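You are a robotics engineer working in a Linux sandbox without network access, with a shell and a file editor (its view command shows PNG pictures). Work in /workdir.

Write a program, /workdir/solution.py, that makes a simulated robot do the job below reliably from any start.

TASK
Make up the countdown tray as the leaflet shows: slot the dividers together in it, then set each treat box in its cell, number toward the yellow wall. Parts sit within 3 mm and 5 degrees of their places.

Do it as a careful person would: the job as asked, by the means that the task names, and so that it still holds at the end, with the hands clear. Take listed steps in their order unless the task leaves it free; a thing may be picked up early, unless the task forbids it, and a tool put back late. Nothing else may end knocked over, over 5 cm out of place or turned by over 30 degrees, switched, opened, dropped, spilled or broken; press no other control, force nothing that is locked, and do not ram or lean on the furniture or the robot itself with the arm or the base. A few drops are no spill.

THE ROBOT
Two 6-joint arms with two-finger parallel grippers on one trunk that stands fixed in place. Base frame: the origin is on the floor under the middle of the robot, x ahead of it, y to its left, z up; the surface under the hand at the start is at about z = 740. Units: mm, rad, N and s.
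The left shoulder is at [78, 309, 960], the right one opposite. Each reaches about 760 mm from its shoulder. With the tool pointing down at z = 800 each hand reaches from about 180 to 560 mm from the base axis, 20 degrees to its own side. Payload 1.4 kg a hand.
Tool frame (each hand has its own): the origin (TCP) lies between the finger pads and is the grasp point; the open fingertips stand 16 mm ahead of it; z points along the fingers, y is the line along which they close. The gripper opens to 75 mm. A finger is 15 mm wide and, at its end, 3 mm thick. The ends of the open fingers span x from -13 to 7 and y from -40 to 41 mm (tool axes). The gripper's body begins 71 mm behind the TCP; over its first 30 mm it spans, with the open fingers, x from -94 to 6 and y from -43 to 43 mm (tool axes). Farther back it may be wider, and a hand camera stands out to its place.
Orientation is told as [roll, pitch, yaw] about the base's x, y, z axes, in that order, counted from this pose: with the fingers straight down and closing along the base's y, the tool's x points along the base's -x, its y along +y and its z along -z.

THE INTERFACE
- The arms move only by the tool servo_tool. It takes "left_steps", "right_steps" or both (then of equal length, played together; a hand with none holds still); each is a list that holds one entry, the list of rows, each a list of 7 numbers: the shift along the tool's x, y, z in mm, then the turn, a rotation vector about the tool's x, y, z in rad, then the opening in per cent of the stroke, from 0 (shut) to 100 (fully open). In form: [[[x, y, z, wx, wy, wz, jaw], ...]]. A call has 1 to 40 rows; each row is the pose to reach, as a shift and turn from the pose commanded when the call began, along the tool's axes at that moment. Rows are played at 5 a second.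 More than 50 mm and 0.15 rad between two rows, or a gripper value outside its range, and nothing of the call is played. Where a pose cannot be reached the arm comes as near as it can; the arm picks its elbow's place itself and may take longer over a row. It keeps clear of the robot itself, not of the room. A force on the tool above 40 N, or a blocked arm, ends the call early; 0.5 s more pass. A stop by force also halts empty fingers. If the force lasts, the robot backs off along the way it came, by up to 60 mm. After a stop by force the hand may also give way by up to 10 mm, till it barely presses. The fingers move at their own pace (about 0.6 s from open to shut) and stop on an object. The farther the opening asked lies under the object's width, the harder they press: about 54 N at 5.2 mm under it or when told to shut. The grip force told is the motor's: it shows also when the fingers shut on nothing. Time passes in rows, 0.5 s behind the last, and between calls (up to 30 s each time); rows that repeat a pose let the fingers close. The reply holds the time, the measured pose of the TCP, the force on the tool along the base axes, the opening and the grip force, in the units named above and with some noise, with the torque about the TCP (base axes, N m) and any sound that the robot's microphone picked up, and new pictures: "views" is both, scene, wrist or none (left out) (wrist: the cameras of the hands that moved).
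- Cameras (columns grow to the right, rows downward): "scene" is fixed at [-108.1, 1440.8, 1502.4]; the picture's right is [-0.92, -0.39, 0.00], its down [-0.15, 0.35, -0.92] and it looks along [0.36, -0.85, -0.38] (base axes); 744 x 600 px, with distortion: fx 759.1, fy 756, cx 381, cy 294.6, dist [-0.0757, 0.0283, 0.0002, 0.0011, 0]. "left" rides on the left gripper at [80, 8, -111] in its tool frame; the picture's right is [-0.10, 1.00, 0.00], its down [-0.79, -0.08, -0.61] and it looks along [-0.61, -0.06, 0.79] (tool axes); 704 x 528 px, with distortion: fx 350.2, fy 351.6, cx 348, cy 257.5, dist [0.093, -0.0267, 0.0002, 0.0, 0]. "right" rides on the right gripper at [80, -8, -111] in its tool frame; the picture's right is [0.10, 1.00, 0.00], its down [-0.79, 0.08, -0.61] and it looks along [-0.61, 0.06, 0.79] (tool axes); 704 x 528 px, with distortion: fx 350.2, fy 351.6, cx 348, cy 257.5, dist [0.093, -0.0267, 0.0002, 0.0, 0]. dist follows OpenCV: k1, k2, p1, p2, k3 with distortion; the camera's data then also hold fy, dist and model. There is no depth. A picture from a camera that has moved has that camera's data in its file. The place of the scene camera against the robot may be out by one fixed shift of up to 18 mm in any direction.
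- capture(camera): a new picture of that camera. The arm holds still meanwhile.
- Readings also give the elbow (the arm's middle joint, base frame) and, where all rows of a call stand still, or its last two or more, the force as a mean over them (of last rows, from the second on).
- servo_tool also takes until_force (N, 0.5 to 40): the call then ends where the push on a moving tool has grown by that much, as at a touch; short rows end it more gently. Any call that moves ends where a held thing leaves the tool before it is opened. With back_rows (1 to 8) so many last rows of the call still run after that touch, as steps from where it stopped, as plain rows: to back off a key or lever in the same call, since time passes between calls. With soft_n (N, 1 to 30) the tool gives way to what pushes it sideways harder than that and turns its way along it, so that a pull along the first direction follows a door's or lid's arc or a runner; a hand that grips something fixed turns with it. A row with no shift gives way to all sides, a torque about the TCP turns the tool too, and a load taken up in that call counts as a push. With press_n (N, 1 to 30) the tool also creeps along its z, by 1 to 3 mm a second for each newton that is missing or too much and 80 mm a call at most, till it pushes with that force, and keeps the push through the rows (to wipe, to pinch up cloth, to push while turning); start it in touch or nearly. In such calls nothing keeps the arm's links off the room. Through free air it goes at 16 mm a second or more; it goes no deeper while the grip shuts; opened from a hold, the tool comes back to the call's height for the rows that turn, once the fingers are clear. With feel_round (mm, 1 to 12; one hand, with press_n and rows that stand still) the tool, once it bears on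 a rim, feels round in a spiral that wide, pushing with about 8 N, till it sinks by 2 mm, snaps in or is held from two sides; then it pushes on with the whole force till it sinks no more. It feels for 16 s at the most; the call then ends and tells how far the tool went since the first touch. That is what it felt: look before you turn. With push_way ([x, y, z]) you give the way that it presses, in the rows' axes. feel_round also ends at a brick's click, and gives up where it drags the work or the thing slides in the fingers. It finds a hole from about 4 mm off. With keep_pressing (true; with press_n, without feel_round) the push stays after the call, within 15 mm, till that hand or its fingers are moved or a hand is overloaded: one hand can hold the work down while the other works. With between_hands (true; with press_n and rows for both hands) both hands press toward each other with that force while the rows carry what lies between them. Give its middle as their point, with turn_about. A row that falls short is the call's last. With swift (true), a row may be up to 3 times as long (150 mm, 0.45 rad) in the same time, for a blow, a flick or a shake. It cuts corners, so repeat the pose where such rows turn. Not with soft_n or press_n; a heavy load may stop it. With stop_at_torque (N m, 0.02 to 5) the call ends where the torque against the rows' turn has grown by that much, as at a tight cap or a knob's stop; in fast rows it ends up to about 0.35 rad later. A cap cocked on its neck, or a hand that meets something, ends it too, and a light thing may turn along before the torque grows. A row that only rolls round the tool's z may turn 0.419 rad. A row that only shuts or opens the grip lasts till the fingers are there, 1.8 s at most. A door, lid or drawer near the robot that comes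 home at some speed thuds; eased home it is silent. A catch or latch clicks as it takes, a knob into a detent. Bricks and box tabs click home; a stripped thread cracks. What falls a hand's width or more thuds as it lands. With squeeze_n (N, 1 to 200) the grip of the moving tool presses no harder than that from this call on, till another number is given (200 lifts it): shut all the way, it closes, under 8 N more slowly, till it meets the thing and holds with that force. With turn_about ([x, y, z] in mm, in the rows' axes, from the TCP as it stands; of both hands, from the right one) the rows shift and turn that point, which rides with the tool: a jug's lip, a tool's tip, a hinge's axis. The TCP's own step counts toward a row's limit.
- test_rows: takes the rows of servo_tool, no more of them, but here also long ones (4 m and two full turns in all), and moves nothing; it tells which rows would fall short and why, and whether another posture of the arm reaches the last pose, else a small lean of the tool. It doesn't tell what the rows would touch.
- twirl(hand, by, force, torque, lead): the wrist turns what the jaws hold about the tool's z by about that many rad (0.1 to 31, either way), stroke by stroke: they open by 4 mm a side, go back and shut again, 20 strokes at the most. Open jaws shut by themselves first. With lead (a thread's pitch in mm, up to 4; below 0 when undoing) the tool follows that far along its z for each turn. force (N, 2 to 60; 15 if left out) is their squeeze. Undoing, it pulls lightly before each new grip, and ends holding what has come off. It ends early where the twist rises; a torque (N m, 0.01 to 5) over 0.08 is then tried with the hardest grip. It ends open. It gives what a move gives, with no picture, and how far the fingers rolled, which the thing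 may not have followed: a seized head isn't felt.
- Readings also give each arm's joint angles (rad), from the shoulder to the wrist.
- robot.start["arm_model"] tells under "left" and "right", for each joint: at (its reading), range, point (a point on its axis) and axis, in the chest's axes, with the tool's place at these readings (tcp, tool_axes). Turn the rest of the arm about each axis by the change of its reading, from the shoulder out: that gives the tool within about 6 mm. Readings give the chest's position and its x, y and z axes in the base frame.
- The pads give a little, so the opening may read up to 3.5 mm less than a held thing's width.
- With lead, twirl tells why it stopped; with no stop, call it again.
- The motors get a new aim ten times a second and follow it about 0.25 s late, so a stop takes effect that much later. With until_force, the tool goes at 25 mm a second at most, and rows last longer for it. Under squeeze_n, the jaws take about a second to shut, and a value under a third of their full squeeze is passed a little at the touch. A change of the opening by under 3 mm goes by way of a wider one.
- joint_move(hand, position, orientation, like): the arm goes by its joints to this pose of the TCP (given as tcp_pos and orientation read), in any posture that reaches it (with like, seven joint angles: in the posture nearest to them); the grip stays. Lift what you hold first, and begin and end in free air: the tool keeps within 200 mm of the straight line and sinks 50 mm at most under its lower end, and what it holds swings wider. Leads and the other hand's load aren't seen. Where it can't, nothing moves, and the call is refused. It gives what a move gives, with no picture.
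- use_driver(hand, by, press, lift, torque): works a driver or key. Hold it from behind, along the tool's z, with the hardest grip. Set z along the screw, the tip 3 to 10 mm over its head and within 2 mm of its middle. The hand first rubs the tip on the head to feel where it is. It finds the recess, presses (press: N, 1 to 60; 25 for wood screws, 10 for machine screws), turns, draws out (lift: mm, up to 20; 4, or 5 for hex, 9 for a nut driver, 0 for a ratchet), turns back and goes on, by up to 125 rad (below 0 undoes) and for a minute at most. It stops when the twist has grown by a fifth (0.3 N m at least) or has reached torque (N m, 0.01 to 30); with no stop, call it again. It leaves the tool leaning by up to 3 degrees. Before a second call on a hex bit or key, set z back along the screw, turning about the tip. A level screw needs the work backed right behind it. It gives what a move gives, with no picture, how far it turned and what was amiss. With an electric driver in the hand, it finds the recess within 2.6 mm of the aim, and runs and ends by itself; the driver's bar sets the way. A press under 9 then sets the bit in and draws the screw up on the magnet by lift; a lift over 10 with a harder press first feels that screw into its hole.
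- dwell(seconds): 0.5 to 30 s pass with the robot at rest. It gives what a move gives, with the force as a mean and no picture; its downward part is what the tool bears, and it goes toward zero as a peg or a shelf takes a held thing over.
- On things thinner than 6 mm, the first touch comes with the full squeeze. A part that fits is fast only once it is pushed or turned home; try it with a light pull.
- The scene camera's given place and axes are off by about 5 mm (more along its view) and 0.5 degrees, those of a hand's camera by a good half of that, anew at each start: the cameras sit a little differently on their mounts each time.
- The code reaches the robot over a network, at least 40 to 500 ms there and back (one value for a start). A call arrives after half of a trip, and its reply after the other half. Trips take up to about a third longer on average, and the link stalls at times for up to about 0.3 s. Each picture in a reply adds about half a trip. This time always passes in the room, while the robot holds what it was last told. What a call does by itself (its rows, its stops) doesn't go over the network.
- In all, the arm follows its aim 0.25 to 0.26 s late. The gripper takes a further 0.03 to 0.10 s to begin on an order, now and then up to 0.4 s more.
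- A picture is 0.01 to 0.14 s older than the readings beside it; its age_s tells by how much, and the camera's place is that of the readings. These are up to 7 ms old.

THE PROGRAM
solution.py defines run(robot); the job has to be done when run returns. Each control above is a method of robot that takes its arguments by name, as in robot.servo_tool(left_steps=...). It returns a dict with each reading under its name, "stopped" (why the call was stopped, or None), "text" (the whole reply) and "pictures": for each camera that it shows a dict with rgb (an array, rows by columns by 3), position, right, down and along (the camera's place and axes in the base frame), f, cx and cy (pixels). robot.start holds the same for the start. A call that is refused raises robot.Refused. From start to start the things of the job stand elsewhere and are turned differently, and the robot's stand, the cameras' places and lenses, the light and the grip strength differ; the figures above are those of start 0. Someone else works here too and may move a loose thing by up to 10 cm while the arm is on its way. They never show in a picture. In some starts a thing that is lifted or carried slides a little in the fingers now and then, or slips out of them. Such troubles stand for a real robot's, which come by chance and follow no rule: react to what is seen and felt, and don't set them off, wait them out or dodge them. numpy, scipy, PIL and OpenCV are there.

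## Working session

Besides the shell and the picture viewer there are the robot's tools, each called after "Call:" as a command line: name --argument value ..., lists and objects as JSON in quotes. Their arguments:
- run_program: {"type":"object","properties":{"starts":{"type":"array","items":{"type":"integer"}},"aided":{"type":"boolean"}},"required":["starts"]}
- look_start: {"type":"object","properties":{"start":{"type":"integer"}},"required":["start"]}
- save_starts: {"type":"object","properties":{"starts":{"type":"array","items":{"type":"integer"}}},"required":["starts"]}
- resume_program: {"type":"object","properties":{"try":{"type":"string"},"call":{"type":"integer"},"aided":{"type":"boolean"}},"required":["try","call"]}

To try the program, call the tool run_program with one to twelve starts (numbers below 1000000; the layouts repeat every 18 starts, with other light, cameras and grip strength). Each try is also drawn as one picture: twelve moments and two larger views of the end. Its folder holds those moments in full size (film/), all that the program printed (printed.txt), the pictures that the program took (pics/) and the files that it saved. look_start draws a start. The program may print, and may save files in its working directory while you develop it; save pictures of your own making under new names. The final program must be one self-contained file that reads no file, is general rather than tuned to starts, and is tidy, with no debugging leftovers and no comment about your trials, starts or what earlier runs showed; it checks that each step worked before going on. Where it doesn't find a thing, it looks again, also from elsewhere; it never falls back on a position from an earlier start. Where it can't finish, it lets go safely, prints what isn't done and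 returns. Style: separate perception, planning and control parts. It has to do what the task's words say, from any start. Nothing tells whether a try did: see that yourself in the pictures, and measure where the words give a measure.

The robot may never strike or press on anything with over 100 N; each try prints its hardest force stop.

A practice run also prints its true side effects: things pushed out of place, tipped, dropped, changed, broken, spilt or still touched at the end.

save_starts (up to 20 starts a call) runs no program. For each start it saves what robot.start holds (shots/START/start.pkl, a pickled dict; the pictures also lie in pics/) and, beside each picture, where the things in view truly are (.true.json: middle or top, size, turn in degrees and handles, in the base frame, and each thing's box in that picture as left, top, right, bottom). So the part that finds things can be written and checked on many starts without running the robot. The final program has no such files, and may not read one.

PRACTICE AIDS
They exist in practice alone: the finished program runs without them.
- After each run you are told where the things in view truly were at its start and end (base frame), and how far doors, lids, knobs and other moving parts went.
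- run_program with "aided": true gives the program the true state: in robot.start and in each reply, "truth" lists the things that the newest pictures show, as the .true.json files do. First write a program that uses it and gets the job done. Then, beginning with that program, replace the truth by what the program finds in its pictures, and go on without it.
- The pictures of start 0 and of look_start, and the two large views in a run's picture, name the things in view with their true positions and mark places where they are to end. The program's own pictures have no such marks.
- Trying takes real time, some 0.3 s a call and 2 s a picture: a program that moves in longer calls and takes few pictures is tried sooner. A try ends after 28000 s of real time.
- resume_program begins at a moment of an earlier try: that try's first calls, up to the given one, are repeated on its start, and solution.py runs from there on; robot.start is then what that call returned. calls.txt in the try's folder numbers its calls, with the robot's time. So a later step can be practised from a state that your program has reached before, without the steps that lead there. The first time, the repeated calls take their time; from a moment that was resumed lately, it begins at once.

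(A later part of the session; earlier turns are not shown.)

```bash
cd /workdir && cat src/p4_things.py
```

```text
# ---- Colours ------------------------------------------------------------------------------

def mat_grey(board):
    """The mat's colour beside the grid lines that a fit of the board has found, if there are enough of them."""
    found = board.matches[np.abs(board.errors) < 0.8]
    lines = found[((found[:, :3] > np.add(MAT[0], 1)) & (found[:, :3] < np.add(MAT[1], (-1, -1, 1)))).all(1)]
    return 1.03 * np.median(board.view.sample(lines[:, 5:7] + 3 * lines[:, 3:5]), axis=0) if len(lines) >= 30 else None


class Palette:
    """How the things' colours look in a picture in which the mat has the colour `grey`."""

    def __init__(self, grey):
        self.grey = grey
        names, shades = [], []
        for name, red, green, darkest, lightest in COLOURS:
            for light in np.exp(np.arange(math.log(darkest), math.log(lightest) + 0.06, 0.12)):
                shade = np.minimum(0.03 * light * np.array([red, green, 100 - red - green]) * grey, 255)
                if name == "white" or shade.min() < 228:
                    names.append(name)
                    shades.append(shade)
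        self.names, self.shades = np.array(names), self.features(np.array(shades))

    def features(self, colours):
        balanced = colours / self.grey + 0.02
        light = balanced.sum(-1, keepdims=True)
        return np.concatenate([100 * balanced / light - 33.3, 8 * np.log(light / 3)], -1).astype(np.float32)

    def _distances(self, colours, shades):
        features = self.features(colours)
        return (features ** 2).sum(-1, keepdims=True) - 2 * features @ shades.T + (shades ** 2).sum(-1)

    def name(self, colours):
        return self.names[self._distances(colours, self.shades).argmin(-1)]

    def distance(self, colours, name):
        return np.sqrt(np.maximum(self._distances(colours, self.shades[self.names == name]).min(-1), 0))

    def fits(self, colours, name):
        """Which colours are that one, or hardly to be told from it."""
        distances = np.sqrt(np.maximum(self._distances(colours, self.shades), 0))
        return distances[..., self.names == name].min(-1) < distances.min(-1) + 1.0


def outline_matches(view, pose, points, ways, reach, colour, weight=0.5):
    """Edges that have this colour on their inner side."""
    across = Profiles(view, pose, points, ways, reach)
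    own = view.palette.fits(across.colours, colour)
    brightness = across.colours @ (0.3, 0.59, 0.11)
    tint = sum(across.slope(across.colours[..., channel] - brightness) ** 2 for channel in (0, 2))
    strength = np.sqrt(across.slope(brightness) ** 2 + 0.3 * tint)
    strength *= np.where(across.at(own, -2) & across.at(own, -3), 0.3, 1.0)
    return across.matches(strength, across.at(own, 2) | across.at(own, 3), 0.025 * view.level, weight)


def crease_matches(view, pose, points, ways, reach, colour, weight=0.5, contrast=0.05):
    """Steps in brightness that have this colour on both sides."""
    across = Profiles(view, pose, points, ways, reach)
    own = view.palette.fits(across.colours, colour)
    return across.matches(np.abs(across.slope(across.light)), across.at(own, 3) & across.at(own, -3), contrast * view.level, weight)


def share_in_colour(view, pose, points, colour):
    """How many of these points of a thing show, and which share of those has the colour."""
    seen = apply(pose, points)
    own = view.palette.fits(view.sample(view.project(seen[view.shows(seen)])), colour)
    return len(own), float(own.mean()) if len(own) else 0.0


def pixels_for(view, pose, covariance, size):
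    """How far off in the picture the edges of a thing of this size may lie."""
    deviations = np.sqrt(np.diag(covariance))
    return 2.5 * view.focal[0] * (deviations[:3].max() + size * deviations[3:].max()) / np.linalg.norm(pose[:3, 3])


# ---- The tray and the dividers -------------------------------------------------------------

def fit_tray(view, tray, covariance, dividers=()):
    """Fit the tray, together with the dividers that sit in it, given as colour and place."""
    def find_edges(pose, reach):
        eye = inverse(pose)[:3, 3]
        points, ways = block_edges(eye, TRAY, 3)
        crisp = (points[:, 0] > TRAY[0][0]) | (points[:, 2] > 0)     # the foot of the yellow wall is blurred
        found = [mat_border_matches(view, pose, points[crisp], ways[crisp], reach)]
        if reach <= 4:
            points, ways = join([block_edges(eye, TRAY, 3, faces_seen=2), far_rims(eye)])
            for colour in ("wood", "yellow"):
                found.append(crease_matches(view, pose, points, ways, reach, colour, 0.3))
            for colour, place in dividers:
                points, ways = block_edges(apply(inverse(place), eye), DIVIDER, 4)
                top = (points[:, 2] == DIVIDER[1][2]) & (np.abs(points[:, 0]) < 75)
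                found.append(outline_matches(view, pose, apply(place, points[top]), ways[top] @ place[:3, :3].T, reach, colour, 0.03))
        return np.vstack(found)

    expected = inverse(view.camera) @ tray
    return Fit(view, expected, covariance, find_edges, reaches_from(max(12, pixels_for(view, expected, covariance, 100))))


def tray_is_gone(view, tray):
    """Whether the bare mat shows where the tray should be."""
    points = [(x, y, z) for x in np.linspace(-76, 76, 9) for y in np.linspace(-76, 76, 9) for z in (6, 26)]
    seen = apply(inverse(view.camera) @ tray, points)
    colours = view.sample(view.project(seen[view.shows(seen)]))
    return len(colours) >= 20 and (view.palette.name(colours) == "grey").mean() > 0.12


def find_tray(view, around):
    """The best fit of the tray within a hand's width of this pose."""
    steps = np.arange(-90, 91, 30)
    rough = [fit_tray(view, shift(x, y) @ around, spread((15, 15, 0.1), (0.05, 0.05, 10))) for x in steps for y in steps]
    places = [flat(view.camera @ fit.pose) for fit in sorted(rough, key=lambda fit: -fit.inliers)[:8]]
    return max((fit_tray(view, place, spread((2, 2, 0.1), (0.05, 0.05, 1))) for place in places), key=lambda fit: fit.inliers)


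def far_rims(eye):
    """Upper edges of those inner walls of the tray that face the eye."""
    (_, _, _), (half, _, top) = LINER
    lines = [(np.zeros((0, 3)), np.zeros((0, 3)))]
    for quarter in range(4):
        wall = turn(z=quarter * 90 * DEG)
        if apply(inverse(wall), eye)[0] < half - 40:
            lines.append(points_along(apply(wall, (half, -half, top)), apply(wall, (half, half, top)), 3, 3))
    return join(lines)


def divider_edges(eye, faces_seen):
    """Points on a divider's outline or creases, clear of its slots, and closer together on its short edges."""
    points, ways = block_edges(eye, DIVIDER, 2.5, faces_seen, 2.0)
    kept = (np.abs(np.abs(points[:, 0]) - CELL_PITCH / 2) > 4) & (ways[:, 1] == 0)
    ends, end_ways = block_edges(eye, DIVIDER, 0.4, faces_seen, 0.9)
    for end in ends:
        if end[2] == 0:
            end += (0, 0, DIVIDER_BEVEL) if eye[2] > abs(eye[0] - end[0]) else (-math.copysign(DIVIDER_BEVEL, end[0]), 0, 0)
    return join([(points[kept], ways[kept]), (ends[end_ways[:, 1] != 0], end_ways[end_ways[:, 1] != 0])])


def fit_divider(view, expected, covariance, colour, start=None):
    """Fit a divider; `expected` is its pose in the camera's frame."""
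    def find_edges(pose, reach):
        eye = inverse(pose)[:3, 3]
        found = [outline_matches(view, pose, *divider_edges(eye, 1), reach, colour)]
        if reach <= 4:
            found.append(crease_matches(view, pose, *divider_edges(eye, 2), reach, colour, 0.3, 0.03))
        return np.vstack(found)

    return Fit(view, expected, covariance, find_edges, reaches_from(pixels_for(view, expected, covariance, 40)), start)


def divider_shows(view, pose, colour):
    """Whether the upper edge of a divider at this pose in the board frame has this colour in the picture."""
    count, share = share_in_colour(view, inverse(view.camera) @ pose, points_along((-76, 0, 25), (76, 0, 25), 4)[0], colour)
    return count >= 12 and share > 0.75


# ---- The treat boxes ---------------------------------------------------------------------------

BOX_SEEN = ((-23.0, -23.0, 1.7), (23.0, 23.0, 42.2))               # the box without its bevelled foot
LID_HALF, LID_SKIRT = 23.4, 33.0
LID = np.array([(x, y, BOX_SEEN[1][2]) for x in np.linspace(-20, 20, 17) for y in np.linspace(-20, 20, 17)])
QUARTERS = [turn(z=quarter * 90 * DEG) for quarter in range(4)]


def behind_knob(eye, points, margin):
    """Which points of a box the knob, grown by a margin, hides from the eye."""
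    rays = eye - points
    to_top = (KNOB_TOP + margin - points[:, 2]) / np.maximum(rays[:, 2], 1e-3)
    to_axis = (KNOB_X, 0) - points[:, :2]
    nearest = np.clip((to_axis * rays[:, :2]).sum(1) / np.maximum((rays[:, :2] ** 2).sum(1), 1e-3), 0, to_top)
    return np.linalg.norm(to_axis - nearest[:, None] * rays[:, :2], axis=1) < KNOB_RADIUS + margin


def box_edges(eye, faces_seen):
    """Points on a box's outline or creases; its lid is a little wider than its body."""
    points, ways = block_edges(eye, BOX_SEEN, 2.5, faces_seen, 2.5)
    points[points[:, 2] > LID_SKIRT, :2] *= LID_HALF / BOX_SEEN[1][0]
    return points, ways


def box_faces(eye):
    """Points on the plain parts of the faces that the eye sees."""
    lid = [(x, y, BOX[1][2]) for x in (-18, -9, 0) for y in (-19, -14, 14, 19)]
    side = np.array([(BOX[1][0], y, z) for y in (-18, -6, 6, 18) for z in (8, 22, 36)])
    return np.vstack([lid] + [apply(way, side) for way in QUARTERS if apply(inverse(way), eye)[0] > BOX[1][0] + 0.15 * eye[2]])


def fit_box(view, expected, covariance, colour, start=None, above=0.0):
    """Fit a box, or what lies above some height of it; `expected` is its pose in the camera's frame."""
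    def find_edges(pose, reach):
        eye = inverse(pose)[:3, 3]
        found = []
        for faces_seen, matcher in ((1, outline_matches), (2, crease_matches))[:1 if reach > 10 else 2]:
            points, ways = box_edges(eye, faces_seen)
            free = ((points[:, 2] < BOX_SEEN[1][2]) | ~behind_knob(eye, points, 1)) & (points[:, 2] > above)
            found.append(matcher(view, pose, points[free], ways[free], reach, colour))
        return np.vstack(found)

    fit = Fit(view, expected, covariance, find_edges, reaches_from(pixels_for(view, expected, covariance, 30)), start)
    eye = inverse(fit.pose)[:3, 3]
    outline, faces = box_edges(eye, 1)[0], box_faces(eye)
    outline = apply(fit.pose, outline[outline[:, 2] > above])
    fit.shown = float(view.shows(outline, 4).mean())
    fit.support = fit.inliers / max(fit.shown * len(outline), 20)
    fit.colour = share_in_colour(view, fit.pose, faces[faces[:, 2] > above], colour)[1]
    return fit


def knob_points(eye):
    """Points on the knob's top and on that side of it which faces the eye."""
    angles = math.atan2(eye[1], eye[0] - KNOB_X) + np.array([-0.7, 0, 0.7])
    side = [(KNOB_X + KNOB_RADIUS * math.cos(angle), KNOB_RADIUS * math.sin(angle), BOX[1][2] + z) for angle in angles for z in (3, 7, 11)]
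    return np.array(side + [(KNOB_X + x, y, KNOB_TOP) for x in (-3, 3) for y in (-3, 3)])


def find_knob(view, pose):
    """Which quarter turn of a fitted box explains its lid best, by what lead, and how wooden the knob then looks."""
    lid = LID[view.shows(apply(pose, LID))]
    if len(lid) < 0.3 * len(LID):
        return QUARTERS[0], 0.0, 0.0
    features = view.palette.features(view.sample(view.project(apply(pose, lid))))
    plain = np.median(features, axis=0)
    marked = np.clip(np.linalg.norm(features - plain, axis=1) / 3 - 1, 0, 1)
    scores, knobs = [], []
    for way in QUARTERS:
        eye, points = inverse(pose @ way)[:3, 3], apply(inverse(way), lid)
        stray = ~behind_knob(eye, points, 2) & ((points[:, 0] > 1) | (np.abs(points[:, 1]) > 8))
        seen = apply(pose @ way, knob_points(eye))
        colours = view.sample(view.project(seen[view.shows(seen)]))
        to_lid, to_wood = np.linalg.norm(view.palette.features(colours) - plain, axis=1), view.palette.distance(colours, "wood")
        knobs.append(np.clip(2 * (to_lid - to_wood) / (to_lid + to_wood + 1), -1, 1).mean() if len(colours) >= 5 else 0.0)
        scores.append(knobs[-1] - marked[stray].sum() / 25)
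    second, best = np.argsort(scores)[2:]
    return QUARTERS[best], scores[best] - scores[second], knobs[best]


def resting(x, y, yaw):
    """Pose of a box that stands at this place, and its covariance: on the mat's edge it leans."""
    pose = shift(x, y) @ turn(z=yaw)
    feet = apply(pose, corners(*BOX))[:, :2]
    on_mat = ((feet > np.array(MAT[0][:2]) + 3) & (feet < np.array(MAT[1][:2]) - 3)).all(1)
    near_mat = ((feet > np.array(MAT[0][:2]) - 8) & (feet < np.array(MAT[1][:2]) + 8)).all(1)
    if on_mat.all() or not near_mat.any():
        return shift(z=0 if on_mat.all() else TABLE) @ pose, spread((4, 4, 0.4), (0.4, 0.4, 6))
    return shift(z=TABLE / 2) @ pose, spread((4, 4, 2), (6, 6, 6))


def refit_box(view, pose, colour):
    """Fit a standing box from about this pose in the board frame, and see which way its knob lies."""
    start = inverse(view.camera) @ pose
    for _ in range(2):
        expected, covariance = resting(*pose[:2, 3], heading(pose))
        fit = fit_box(view, inverse(view.camera) @ expected, covariance, colour, start)
        start, pose = fit.pose, view.camera @ fit.pose
    way, fit.knob_lead, fit.knob = find_knob(view, fit.pose)
    fit.pose, fit.place = fit.pose @ way, pose @ way
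    return fit


def box_fit_is_good(fit):
    return fit.shown > 0.45 and fit.support > 0.65 and fit.colour > 0.6 and fit.knob > 0.2


def box_fit_quality(fit):
    """For choosing among sightings of a box: near, whole and with a plain knob is best."""
    return min(fit.support, 1.0) * fit.shown * min(fit.knob_lead + 0.5, 1.0) / np.linalg.norm(fit.pose[:3, 3])


def ground_point(view, pixel, height):
    """Where a pixel's sight line comes down to this height; None if it does not, within reach."""
    ray = view.camera[:3, :3] @ view.rays(pixel)[0]
    length = (height - view.camera[2, 3]) / min(ray[2], -1e-6)
    return view.camera[:3, 3] + length * ray if 0 < length < 900 else None


def labels(view):
    """The name of each pixel's colour, in half the picture's resolution; empty where the hand is."""
    if view.labels is None:
        view.labels = view.palette.name(cv2.resize(view.rgb, None, fx=0.5, fy=0.5, interpolation=cv2.INTER_AREA))
        view.labels[view.hidden[::2, ::2] > 0] = ""
    return view.labels


def colour_spots(view, colour):
    """Places on the table, best first, where a box-sized patch of the colour stands out."""
    x, y = np.meshgrid(np.arange(-400, 330, 8.0), np.arange(-900, 900, 8.0))
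    points = np.c_[x.ravel(), y.ravel(), np.full(x.size, 20.0)]
    seen = apply(inverse(view.camera), points)
    near = view.shows(seen) & (np.linalg.norm(seen, axis=1) < 800) & (seen[:, 2] > 0.5 * np.linalg.norm(seen, axis=1))
    points, pixels, radii = points[near], view.project(seen[near]) / 2, 13 * view.focal[0] / seen[near, 2:]

    def count(mask, size):
        sums = cv2.integral(mask.astype(np.uint8))
        (left, top), (right, bottom) = (np.clip(pixels + way * size * radii, 0, mask.shape[::-1]).astype(int).T for way in (-1, 1))
        return sums[bottom, right] - sums[top, right] - sums[bottom, left] + sums[top, left]

    (own_inner, own_outer), (inner, outer) = ([count(mask, size) for size in (0.8, 1.8)] for mask in (labels(view) == colour, labels(view) != ""))
    filled = own_inner / np.maximum(inner, 1.2 * radii[:, 0] ** 2)
    scores = np.where(filled > 0.45, filled - (own_outer - own_inner) / np.maximum(outer - inner, 1), 0)
    spots = []
    while len(spots) < 3 and len(scores) and scores.max() > 0.25:
        spots.append(points[scores.argmax()])
        scores[np.linalg.norm(points - spots[-1], axis=1) < 55] = 0
    return spots


def guess_boxes(view, colour, spot):
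    """Two differently turned poses near a spot in which a box's outline covers the colour well."""
    border = 300
    own = np.pad((labels(view) == colour) * 2.0 - (labels(view) != ""), border).astype(np.float32)
    guesses = []
    for yaw in np.arange(0, 90, 10) * DEG:
        pose = inverse(view.camera) @ resting(*spot[:2], yaw)[0]
        outline = view.project(apply(pose, corners(*BOX))) / 2 + border
        low, size = outline.min(0).astype(int), np.ptp(outline, axis=0).astype(int) + 2
        shape = cv2.fillConvexPoly(np.zeros(size[::-1], np.float32), cv2.convexHull(np.round(outline - low).astype(np.int32)), 1)
        slack = size.max() // 3
        window = own[max(low[1] - slack, 0):low[1] + size[1] + slack, max(low[0] - slack, 0):low[0] + size[0] + slack]
        if window.shape == tuple(size[::-1] + 2 * slack):
            _, score, _, place = cv2.minMaxLoc(cv2.matchTemplate(window, shape, cv2.TM_CCORR))
            moved = ground_point(view, view.project(apply(pose, (0, 0, 20))) + 2 * (np.array(place) - slack), (view.camera @ pose)[2, 3] + 20)
            guesses += [] if moved is None else [(score, resting(*moved[:2], yaw)[0])]
    poses = [pose for _, pose in sorted(guesses, key=lambda guess: -guess[0])]
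    return poses[:1] + [pose for pose in poses if abs(wrap(4 * (heading(pose) - heading(poses[0])))) > 100 * DEG][:1]


def find_box(view, colour):
    """The best fit of an upright box of this colour anywhere in the picture, or None."""
    fits = [refit_box(view, guess, colour) for spot in colour_spots(view, colour) for guess in guess_boxes(view, colour, spot)]
    return max(filter(box_fit_is_good, fits), key=lambda fit: fit.support, default=None)




# ---- Parts in the fingers, and in the tray ---------------------------------------------------------

PADS = shift(z=6)                                    # where the fingers bear on a part, in the tool frame


def fit_held(view, mount, held, part):
    """Fit a part that had the pose `held` in the tool frame; it may have slid or pivoted in the fingers since."""
    fitter, slack, pivots = ((fit_box, spread((1.5, 0.6, 2), (2, 4, 3)), (0, -8, 8, -16, 16, -24, 24)) if part.shape is BOX else
                             (fit_divider, spread((1.5, 0.05, 2.5), (0.08, 3, 0.08)), (0, -3, 3, -7, 7, -12, 12)))
    to_part = adjoint(inverse(held) @ PADS)
    fits = []
    for pivot, slide in itertools.product(pivots, (0, 4)):
        start = inverse(mount) @ PADS @ turn(y=pivot * DEG) @ shift(z=slide) @ inverse(PADS) @ held
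        fit = fitter(view, inverse(mount) @ held, to_part @ slack @ to_part.T, part.colour, start)
        fit.held = mount @ fit.pose
        change = pose_step(inverse(PADS) @ fit.held @ inverse(held) @ PADS)
        fits.append((fit.inliers - 2 * math.sqrt(change @ np.linalg.solve(slack, change)), fit))
    return max(fits, key=lambda scored: scored[0])[1]


def fit_seated_box(view, seat, colour):
    """Fit the lid of a box that should sit at this pose in the board frame; `place` is where it is."""
    expected = inverse(view.camera) @ seat
    fits = [fit_box(view, expected, spread((1.5, 1.5, 5), (3, 3, 3)), colour, expected @ shift(z=height), above=40) for height in (0, 7)]
    fit = max(fits, key=lambda fit: fit.inliers)
    way, _, fit.knob = find_knob(view, fit.pose)
    fit.place = view.camera @ fit.pose @ way
    return fit


def fit_seated_divider(view, seat, colour):
    """Fit a divider that should sit at this pose in the board frame; `place` is where it is."""
    expected = inverse(view.camera) @ seat
    starts = [expected @ shift(z=height) @ turn(y=tilt * DEG) for height, tilt in ((0, 0), (5, 0), (11, 0), (5, 3.5), (5, -3.5))]
    fits = [fit_divider(view, expected, spread((0.3, 0.25, 5), (0.5, 3, 0.15)), colour, start) for start in starts]
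    fit = max(fits, key=lambda fit: fit.inliers - 0.5 * np.linalg.norm((fit.pose - expected)[:3, 3]))
    fit.place = view.camera @ fit.pose
    return fit
```

```bash
cd /workdir && cat src/p5*.py src/p6*.py
```

```text
# ======================================================================================
# Planning: what stands where, which grasp to take, and which way to go
# ======================================================================================

TRAY_WALL = ((LINER[1][0], TRAY[0][1], 0.0), TRAY[1])
TRAY_BOTTOM = (TRAY[0], (TRAY[1][0], TRAY[1][1], TRAY_FLOOR))
KNOB = ((KNOB_X - KNOB_RADIUS, -KNOB_RADIUS, BOX[1][2]), (KNOB_X + KNOB_RADIUS, KNOB_RADIUS, KNOB_TOP))
FURNITURE = [(np.eye(4), MAT), (np.eye(4), ((-900, -1500, -100), (900, 1500, TABLE))),
             (shift(210, 0, TABLE) @ turn(y=35 * DEG), ((0, -330, 0), (60, 250, 330)))]       # mat, table, leaflet
ROBOT_BODY = [((-200, -460, 700), (175, 460, 900)), ((-200, -380, 700), (125, 380, 1050))]   # in the base frame
FINGER_REACH = FINGER_SECTIONS[0][0]                 # of the fingertips beyond the TCP
OPENINGS = {DIVIDER: (20.0, 10.0), BOX: (32.0, 24.0)}              # of the fingers: to take a part, and to let it go
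DIVIDER_TILT = 5 * DEG
YAWS = np.arange(0, 360, 15) * DEG
PITCHES = np.array([-20, -10, 0, 8, 16, 24, 32, 40, 48, 56, 61]) * DEG
STAGING_X, STAGING_YS = -168.0, (0, 60, -60, 130, -130, 220, -220, 320, -320)    # board x, and y in the base frame


class Part:
    """A divider or a box: its place in the tray's frame, and its pose where it was last seen loose."""

    def __init__(self, colour, shape, place):
        self.colour, self.shape, self.place = colour, shape, place
        self.name = colour + (" treat box" if shape is BOX else " divider")
        self.pose, self.seated = None, False
        self.held = None                             # its pose in the tool frame while it is in the fingers
        self.lost_at = None


class Scene:
    """What is known of the things on the table."""

    def __init__(self):
        self.tray = np.eye(4)
        self.base = None                             # the robot's base frame
        self.dividers = [Part(colour, DIVIDER, place) for colour, place in DIVIDER_STEPS]
        self.boxes = [Part(colour, BOX, place) for colour, place in BOX_STEPS.items()]

    def blocks(self, skip=None):
        """All obstacles but one part, as poses and bounds."""
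        blocks = FURNITURE + [(self.base, bounds) for bounds in ROBOT_BODY] + [(self.tray, TRAY_BOTTOM)]
        blocks += [(self.tray @ turn(z=quarter * 90 * DEG), TRAY_WALL) for quarter in range(4)]
        for part in self.dividers + self.boxes:
            pose = self.tray @ part.place if part.seated else part.pose
            if part is not skip and pose is not None:
                blocks += [(pose, bounds) for bounds in ((BOX, KNOB) if part.shape is BOX else (DIVIDER,))]
        return blocks


def hand_balls(hand, gap):
    """Balls, as rows of centre and radius in the tool frame, that stand for the hand and its camera."""
    balls = [(90, 8 * SIDE[hand], -120, 28), (45, 0, -110, 15), (-44, 0, -166, 80)]
    balls += [(x, y, -75, 14) for x in (-85, -55, -25, 0) for y in (-50, -25, 0, 25, 50)]
    levels, fars, thicknesses = np.array(FINGER_SECTIONS[::-1]).T
    for z in (FINGER_REACH, 8, 3, -3, -10, -18, -28, -40, -54):
        far, thickness = np.interp(z, levels, fars), np.interp(z, levels, thicknesses)
        balls += [(x, way * (gap / 2 + thickness), z, 0) for way in (-1, 1) for x in (far, (far + FINGER_FACE) / 2, FINGER_FACE)]
    return np.array(balls, float)


def part_balls(shape, held):
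    """Points on the lower edges of a held part, as balls in the tool frame."""
    feet = corners(shape[0], (*shape[1][:2], 0))[[0, 2, 6, 4, 0]]
    points = np.vstack([feet] + [points_along(a, b, 10)[0] for a, b in zip(feet, feet[1:])])
    return np.c_[apply(held, points), np.zeros(len(points))]


def clearance(poses, balls, blocks):
    """For each tool pose, the least distance between the balls and the blocks."""
    poses = np.array(poses)
    centres = np.einsum("nij,mj->nmi", poses[:, :3, :3], balls[:, :3]) + poses[:, None, :3, 3]
    least = np.full(len(poses), np.inf)
    for pose, (low, high) in blocks:
        local = apply(inverse(pose), centres)
        outside = np.maximum(np.maximum(low - local, local - high), 0)
        least = np.minimum(least, (np.sqrt((outside ** 2).sum(-1)) - balls[:, 3]).min(1))
    return least


def posture_cost(model, pose):
    joints = model.joints_for(pose, rounds=0)
    margin = joint_margin(joints)
    return 0.12 / margin + 0.15 * joints[5] ** 2 + 0.5 * (joints[4] - math.pi / 2) ** 2 if margin > 0.05 else math.inf


def backed_off(pose):
    """Where the hand waits before it takes a part at this tool pose, and after it has let go."""
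    return shift(z=15) @ pose @ shift(z=-40)


def working_costs(model, poses, gap, blocks, lift):
    """How awkward it is to work at each of these tool poses, and at the same poses moved by `lift`."""
    costs = np.array([posture_cost(model, pose) for pose in poses])
    usable = np.flatnonzero(np.isfinite(costs))
    if len(usable):
        balls = hand_balls(model.hand, gap)
        room = np.minimum(*(clearance([way(poses[index]) for index in usable], balls, blocks) for way in (np.array, backed_off)))
        costs[usable] += np.where(room > 2, 4 / np.maximum(room, 1) ** 1.3, np.inf)
        costs[usable] += [0.3 * posture_cost(model, lift @ poses[index]) for index in usable]
    return costs


class Move:
    """One transfer of a part. The grasp is the tool's pose in the part's frame; `goal` is None for its place in the tray."""

    def __init__(self, cost, hand, grasp, goal=None, flip=0.0):
        self.cost, self.hand, self.grasp, self.goal, self.flip = cost, hand, grasp, goal, flip


def divider_grasp(offset, pitch):
    return hand_pose((offset, 0, 11 + 8 * math.sin(abs(pitch))), 0, pitch) @ shift(z=-FINGER_REACH)


def tilted_divider(inward, sideways, height, tilt):
    """A divider's pose in the frame of its seat, told by its near lower corner."""
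    return shift(DIVIDER[0][0] + inward, sideways, height) @ turn(y=-tilt) @ shift(DIVIDER[1][0])


def plan_divider(scene, models, part):
    """The easiest way to take a divider from the rack to its grooves, or None."""
    choices = list(itertools.product((-42, -15, -10, -5, 0, 5), np.arange(-10, 46, 2.5) * DEG))
    grasps = [divider_grasp(*choice) for choice in choices]
    own = np.array([(pitch / (30 * DEG)) ** 2 + ((offset + 3) / 25) ** 2 for offset, pitch in choices])
    blocks, moves = scene.blocks(part), []
    for hand, model in models.items():
        picks = working_costs(model, [part.pose @ grasp for grasp in grasps], OPENINGS[DIVIDER][0], blocks, shift(z=30))
        for flip in (0.0, math.pi):
            slot = scene.tray @ part.place @ turn(z=flip)
            hover = slot @ tilted_divider(0, 0, RIM + 10, DIVIDER_TILT) @ inverse(slot)
            costs = own + 0.5 * picks + working_costs(model, [slot @ grasp for grasp in grasps], OPENINGS[DIVIDER][1], blocks, hover)
            moves.append(Move(costs.min(), hand, grasps[costs.argmin()], flip=flip))
    return cheapest(moves)


def knob_grasp(yaw, pitch):
    """The fingertips' lowest corner comes to lie close by the knob's axis, just over the lid."""
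    corner = 0.85 * FINGER_FACE * np.clip(pitch / (30 * DEG), -1, 1)
    height = BOX[1][2] + 2.7 + (FINGER_FACE - abs(corner)) * math.sin(abs(pitch))
    return hand_pose((KNOB_X, 0, height), yaw, pitch) @ shift(-corner, 0, -FINGER_REACH)


def plan_box(scene, models, part, detour_cost):
    """The easiest way to take a box to its cell, or to a free spot for a new grasp; None if there is none."""
    grasps = [[knob_grasp(yaw, pitch) for pitch in PITCHES] for yaw in YAWS]
    blocks = scene.blocks(part)

    def table(pose, gap=OPENINGS[BOX][0], lift=20):
        poses = [pose @ grasp for row in grasps for grasp in row]
        return {hand: working_costs(model, poses, gap, blocks, shift(z=lift)).reshape(len(YAWS), -1) for hand, model in models.items()}

    def best(costs, hand, goal=None, extra=0.0):
        yaw, pitch = np.unravel_index(costs.argmin(), costs.shape)
        return Move(costs.min() + extra, hand, grasps[yaw][pitch], goal)

    tipping = (PITCHES / (35 * DEG)) ** 2
    picks = {hand: 0.5 * costs + 0.3 * tipping for hand, costs in table(part.pose).items()}
    places = {hand: costs + tipping for hand, costs in table(scene.tray @ part.place, OPENINGS[BOX][1], 65).items()}
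    moves = [best(picks[hand] + places[hand], hand) for hand in models]
    if min(move.cost for move in moves) > min(costs.min() for costs in places.values()) + detour_cost:
        for spot in staging_spots(scene, blocks):
            stays = table(spot @ shift(-KNOB_X))
            for steps, yaw in enumerate(YAWS):
                turned = {hand: 0.4 * np.roll(costs, -steps, axis=0) for hand, costs in stays.items()}
                onward = min((turned[hand] + places[hand]).min() for hand in models) + detour_cost
                moves += [best(picks[hand] + turned[hand], hand, spot @ turn(z=yaw) @ shift(-KNOB_X), onward) for hand in models]
    return cheapest(moves)


def staging_spots(scene, blocks):
    """Free places on the table, in front of the mat, for the knob of a box."""
    spots = [shift(STAGING_X, apply(scene.base, (STAGING_X - scene.base[0, 3], y, 0))[1], TABLE) for y in STAGING_YS]
    raised = [block for block in blocks if block[1][1][2] > 0]
    return [spot for spot, room in zip(spots, clearance(spots, np.array([[0, 0, 25, 43.0]]), raised)) if room > 12]


def plan_lookouts(scene, models, point, distance):
    """Hands and tool poses, easiest first and from differing sides, whose cameras see a point beside the fingers."""
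    lookouts = []
    for hand, model in models.items():
        sight = apply(model.mount, distance * unit(np.array([0, -0.3, 1.0])))
        for yaw in YAWS[::3]:
            poses = [hand_pose(point, yaw, pitch) @ shift(*-sight) for pitch in PITCHES[1:]]
            costs = np.array([posture_cost(model, pose) for pose in poses]) + (PITCHES[1:] / (30 * DEG)) ** 2
            costs[clearance(poses, hand_balls(hand, 75), scene.blocks()) < 30] = math.inf
            lookouts.append((costs.min(), hand, poses[costs.argmin()]))
    return [(hand, pose) for cost, hand, pose in sorted(lookouts, key=lambda lookout: lookout[0]) if math.isfinite(cost)]


def cheapest(moves):
    return min((move for move in moves if math.isfinite(move.cost)), key=lambda move: move.cost, default=None)


def sweep(model, start, end, bow):
    """Tool poses from one to another: on a straight line, or with `bow` 1 on an arc about the shoulder."""
    root = model.root[:3, 3] * (1, 1, 0)

    def polar(pose):
        x, y, z = pose[:3, 3] - root
        return np.array([math.hypot(x, y), math.atan2(y, x), z, wrap(math.atan2(-pose[0, 1], pose[1, 1]) - math.atan2(y, x))])

    first, last = polar(start), polar(end)
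    tips = [rotation((0, 0, -ends[1] - ends[3])) @ pose[:3, :3] for ends, pose in ((first, start), (last, end))]
    tipping = rotation_vector(tips[0].T @ tips[1])
    angle = math.hypot(last[1] + last[3] - first[1] - first[3], np.linalg.norm(tipping))
    poses = []
    for share in np.linspace(0, 1, 2 + int(max(np.linalg.norm((end - start)[:3, 3]) / 38, angle / 0.115))):
        radius, azimuth, z, yaw = first + share * (last - first)
        arc = root + (radius * math.cos(azimuth), radius * math.sin(azimuth), z)
        position = bow * arc + (1 - bow) * (start + share * (end - start))[:3, 3]
        poses.append(frame(rotation((0, 0, azimuth + yaw)) @ tips[0] @ rotation(share * tipping), position))
    return poses


def plan_route(model, start, goal, balls, blocks):
    """Joint readings for the lowest clear way: straight up, across, and straight down. None if there is no way."""
    routes, lowest = [], min(start[2, 3], goal[2, 3])
    if np.linalg.norm((goal - start)[:2, 3]) > 150:                  # high enough for a box that was moved meanwhile
        lowest = max(lowest, KNOB_TOP + 10 - (balls[:, :3] @ start[2, :3] - balls[:, 3]).min())
    for height, bow in itertools.product(lowest + np.arange(0, 181, 12), (0, 1)):
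        poses = sweep(model, *(shift(z=max(0, height - pose[2, 3])) @ pose for pose in (start, goal)), bow)
        path = np.array([within_range(model.joints_for(pose, rounds=1)) for pose in poses])
        room = clearance([model.tool(joints) for joints in path], balls, blocks).min()
        if np.abs(np.diff(path, axis=0)).max() < 0.6:
            routes.append((room, [path[0], *path, path[-1], model.joints_for(goal)]))
            if room > 14:
                break
    room, path = max(routes, key=lambda route: route[0], default=(0, None))
    return path if room > 4 else None


# ======================================================================================
# Control: moving one arm and looking through its camera
# ======================================================================================

OPEN = 75.0
DITHER = (0.016, -0.014, 0.012, -0.010, 0.008, -0.006, 0.004, -0.002)      # a fading shake that undoes the joints' friction
DITHER_SHARES = np.array([0.8, 1.0, -1.0, 1.0, 0.6, 0.6])
GLIDE_DITHER = 0.012


class Setback(Exception):
    """A step did not work out; it may be tried again."""


class Arm:
    """One arm: plays paths, keeps its model up to date and takes pictures."""

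    def __init__(self, robot, hand):
        self.robot, self.hand, self.opening = robot, hand, OPEN
        self.cast = np.full(3, 1 / 3)                # the camera's colour cast
        self.droop = np.zeros(6)                     # how far the joints come to rest short of their command
        self._read(robot.start)
        self.command = self.joints
        mount = np.array([[-0.097 * SIDE[hand], -0.787, -0.609], [0.995, -0.077 * SIDE[hand], -0.06 * SIDE[hand]], [0, -0.612, 0.791]])
        left, _, right = np.linalg.svd(mount)
        self.model = ArmModel(hand, frame(left @ right, (80, 8 * SIDE[hand], -111.5)))
        self.mount_covariance = adjoint(self.model.mount) @ spread((3, 3, 4), 0.3) @ adjoint(self.model.mount).T

    def _read(self, reply):
        roll, pitch, yaw = reply[self.hand + "_orientation"]
        pose = shift(*reply[self.hand + "_tcp_pos"]) @ turn(z=yaw) @ turn(y=pitch) @ turn(x=roll) @ frame(DOWN)
        self.joints = backward(self.hand, inverse(arm_root(self.hand)) @ pose)
        self.gap = reply[self.hand + "_finger_gap"]

    def _arrive(self, reply, centred=False):
        before = self.joints
        self._read(reply)
        self.model.moved(before, self.joints, centred)

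    @property
    def pose(self):
        """Where the tool truly is."""
        return self.model.tool(self.joints)

    def anchor(self):
        """Command the present pose outright, so that later rows count from a known pose."""
        self.command = within_range(self.joints)
        pose = arm_root(self.hand) @ forward(self.hand, self.command)
        axes = pose[:3, :3] @ DOWN
        orientation = [math.atan2(axes[2, 1], axes[2, 2]), -math.asin(axes[2, 0]), math.atan2(axes[1, 0], axes[0, 0])]
        try:
            self._arrive(self.robot.joint_move(hand=self.hand, position=pose[:3, 3].tolist(), orientation=orientation,
                                               like=np.insert(self.command, 2, 0.0).tolist()))
        except self.robot.Refused as refusal:
            print("The", self.hand, "arm refused to hold its pose:", refusal)

    def play(self, path, centred=False):
        """Play a path of joint commands, one to a row."""
        path = [within_range(joints) for joints in path]
        while path:
            part, path = path[:40], path[40:]
            back = inverse(forward(self.hand, self.command))
            rows = [[*pose_step(back @ forward(self.hand, joints)).tolist(), 100 * self.opening / OPEN] for joints in part]
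            try:
                reply = self.robot.servo_tool(**{self.hand + "_steps": [rows]})
            except self.robot.Refused as refusal:
                raise Setback(f"a move was refused: {refusal}") from None
            self._arrive(reply, centred)
            self.command = part[-1]
            if reply["stopped"] or "out of reach" in reply["text"] or np.abs(self.joints - self.command).max() > 0.15:
                self.anchor()
                raise Setback(f"the {self.hand} arm stopped short: {reply['stopped'] or 'pose not reached'}")

    def rows_through(self, waypoints, speed):
        """Joint commands that lead through these joint readings at no more than this speed."""
        path = [self.command]
        for joints in waypoints:
            start, way = path[-1], within_range(joints + self.droop) - path[-1]
            fine = [forward(self.hand, start + way * share) for share in np.linspace(0, 1, 5)]
            steps = np.array([pose_step(inverse(a) @ b) for a, b in zip(fine, fine[1:])])
            count = math.ceil(4 * max(np.linalg.norm(steps[:, :3], axis=1).max() / (speed / 5),
                                      np.linalg.norm(steps[:, 3:], axis=1).max() / 0.135, 0.01))
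            path += [start + way * (row + 1) / count for row in range(count)]
        return path[1:]

    def follow(self, waypoints, speed=220.0, exact=False):
        """Move through joint readings. An exact move ends with a dither and learns the droop."""
        path = self.rows_through(waypoints, speed)
        self.play(path + [path[-1] + swing * DITHER_SHARES for swing in DITHER + (0,) if exact], exact)
        if exact:
            self.droop = np.clip(self.droop + 0.2 * (within_range(waypoints[-1]) - self.joints), -0.025, 0.025)

    def go(self, *poses, speed=220.0, exact=False):
        self.follow([self.model.joints_for(pose) for pose in poses], speed, exact)

    def miss(self, pose, points):
        """How far these points of the tool frame lie from where the pose would put them; height counts less."""
        return float(np.linalg.norm((apply(self.pose, points) - apply(pose, points)) * (1, 1, 0.3), axis=1).max())

    def settle(self, pose, points, tolerance, tries=4):
        """Bring these points of the tool frame close to where the pose puts them."""
        for _ in range(tries):
            self.go(pose, speed=80, exact=True)
            dbg("      settle %.2f" % self.miss(pose, points), (self.pose - pose)[:3, 3], self.droop * 1000)  # DEV
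            if self.miss(pose, points) < tolerance:
                break

    def glide(self, *poses, speed=12.0):
        """Move slowly through these poses, with a dither all the way: the tool keeps to its line and presses softly."""
        path = self.rows_through([self.model.joints_for(pose) for pose in poses], speed)
        swings = [GLIDE_DITHER * (-1) ** (len(path) - row) for row in range(len(path))] + [*DITHER[2:], 0]
        self.play([path[min(row, len(path) - 1)] + swing * DITHER_SHARES for row, swing in enumerate(swings)], True)

    def approach(self, pose, speed, tolerance=1.2):
        """Glide to a pose, and make up for what the tool falls short of it."""
        aim = pose
        for _ in range(3):
            self.glide(aim, speed=speed)
            error = (self.pose - pose)[:3, 3]
            dbg("      approach", error)  # DEV
            if np.linalg.norm(error) < tolerance:
                break
            aim = shift(*np.clip(-0.6 * error, -3, 3)) @ aim

    def grip(self, opening):
        self.opening = opening
        self.play([self.command])

    def capture(self):
        return View(self.robot.capture(camera=self.hand)["pictures"][self.hand])

    def learn_mount(self, view):
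        """Find the camera's place on the hand from the open fingers in a picture."""
        fit = fit_fingers(view, self.hand, self.gap, self.model.mount, self.mount_covariance + spread(0.3, 0.02))
        if fit.inliers >= 35:
            self.model.mount, self.mount_covariance = inverse(fit.pose), fit.covariance
        return fit.inliers >= 35

    def learn_board(self, view):
        """Look for the board in a picture and place the arm by it. False if it does not show."""
        camera = self.pose @ self.model.mount
        fit = find_board(view, camera)
        if fit is not None:
            self.model.root = inverse(flat(camera @ fit.pose)) @ self.model.root
            self._observe(fit)
        return fit is not None

    def _observe(self, fit):
        covariance = np.linalg.inv(fit.information + np.linalg.inv(spread(100, 30)))
        self.model.observe(self.joints, inverse(fit.pose), adjoint(fit.pose) @ covariance @ adjoint(fit.pose).T)

    def locate(self, view, tray):
        """Find the camera's pose and the colours for a picture taken at the present joints."""
        view.hidden = hand_mask(view, self.hand, self.gap, self.model.mount, 3)
        fit = fit_board(view, *self.model.camera(self.joints), tray)
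        view.on_board = board_fit_is_good(fit)
        if view.on_board:
            self._observe(fit)
        view.camera = self.pose @ self.model.mount
        grey = mat_grey(fit) if view.on_board else None
        self.cast = self.cast if grey is None else grey / grey.sum()
        view.palette = Palette(0.97 * view.level * self.cast if grey is None else grey)
        view.fit = fit  # DEV
        return view
```

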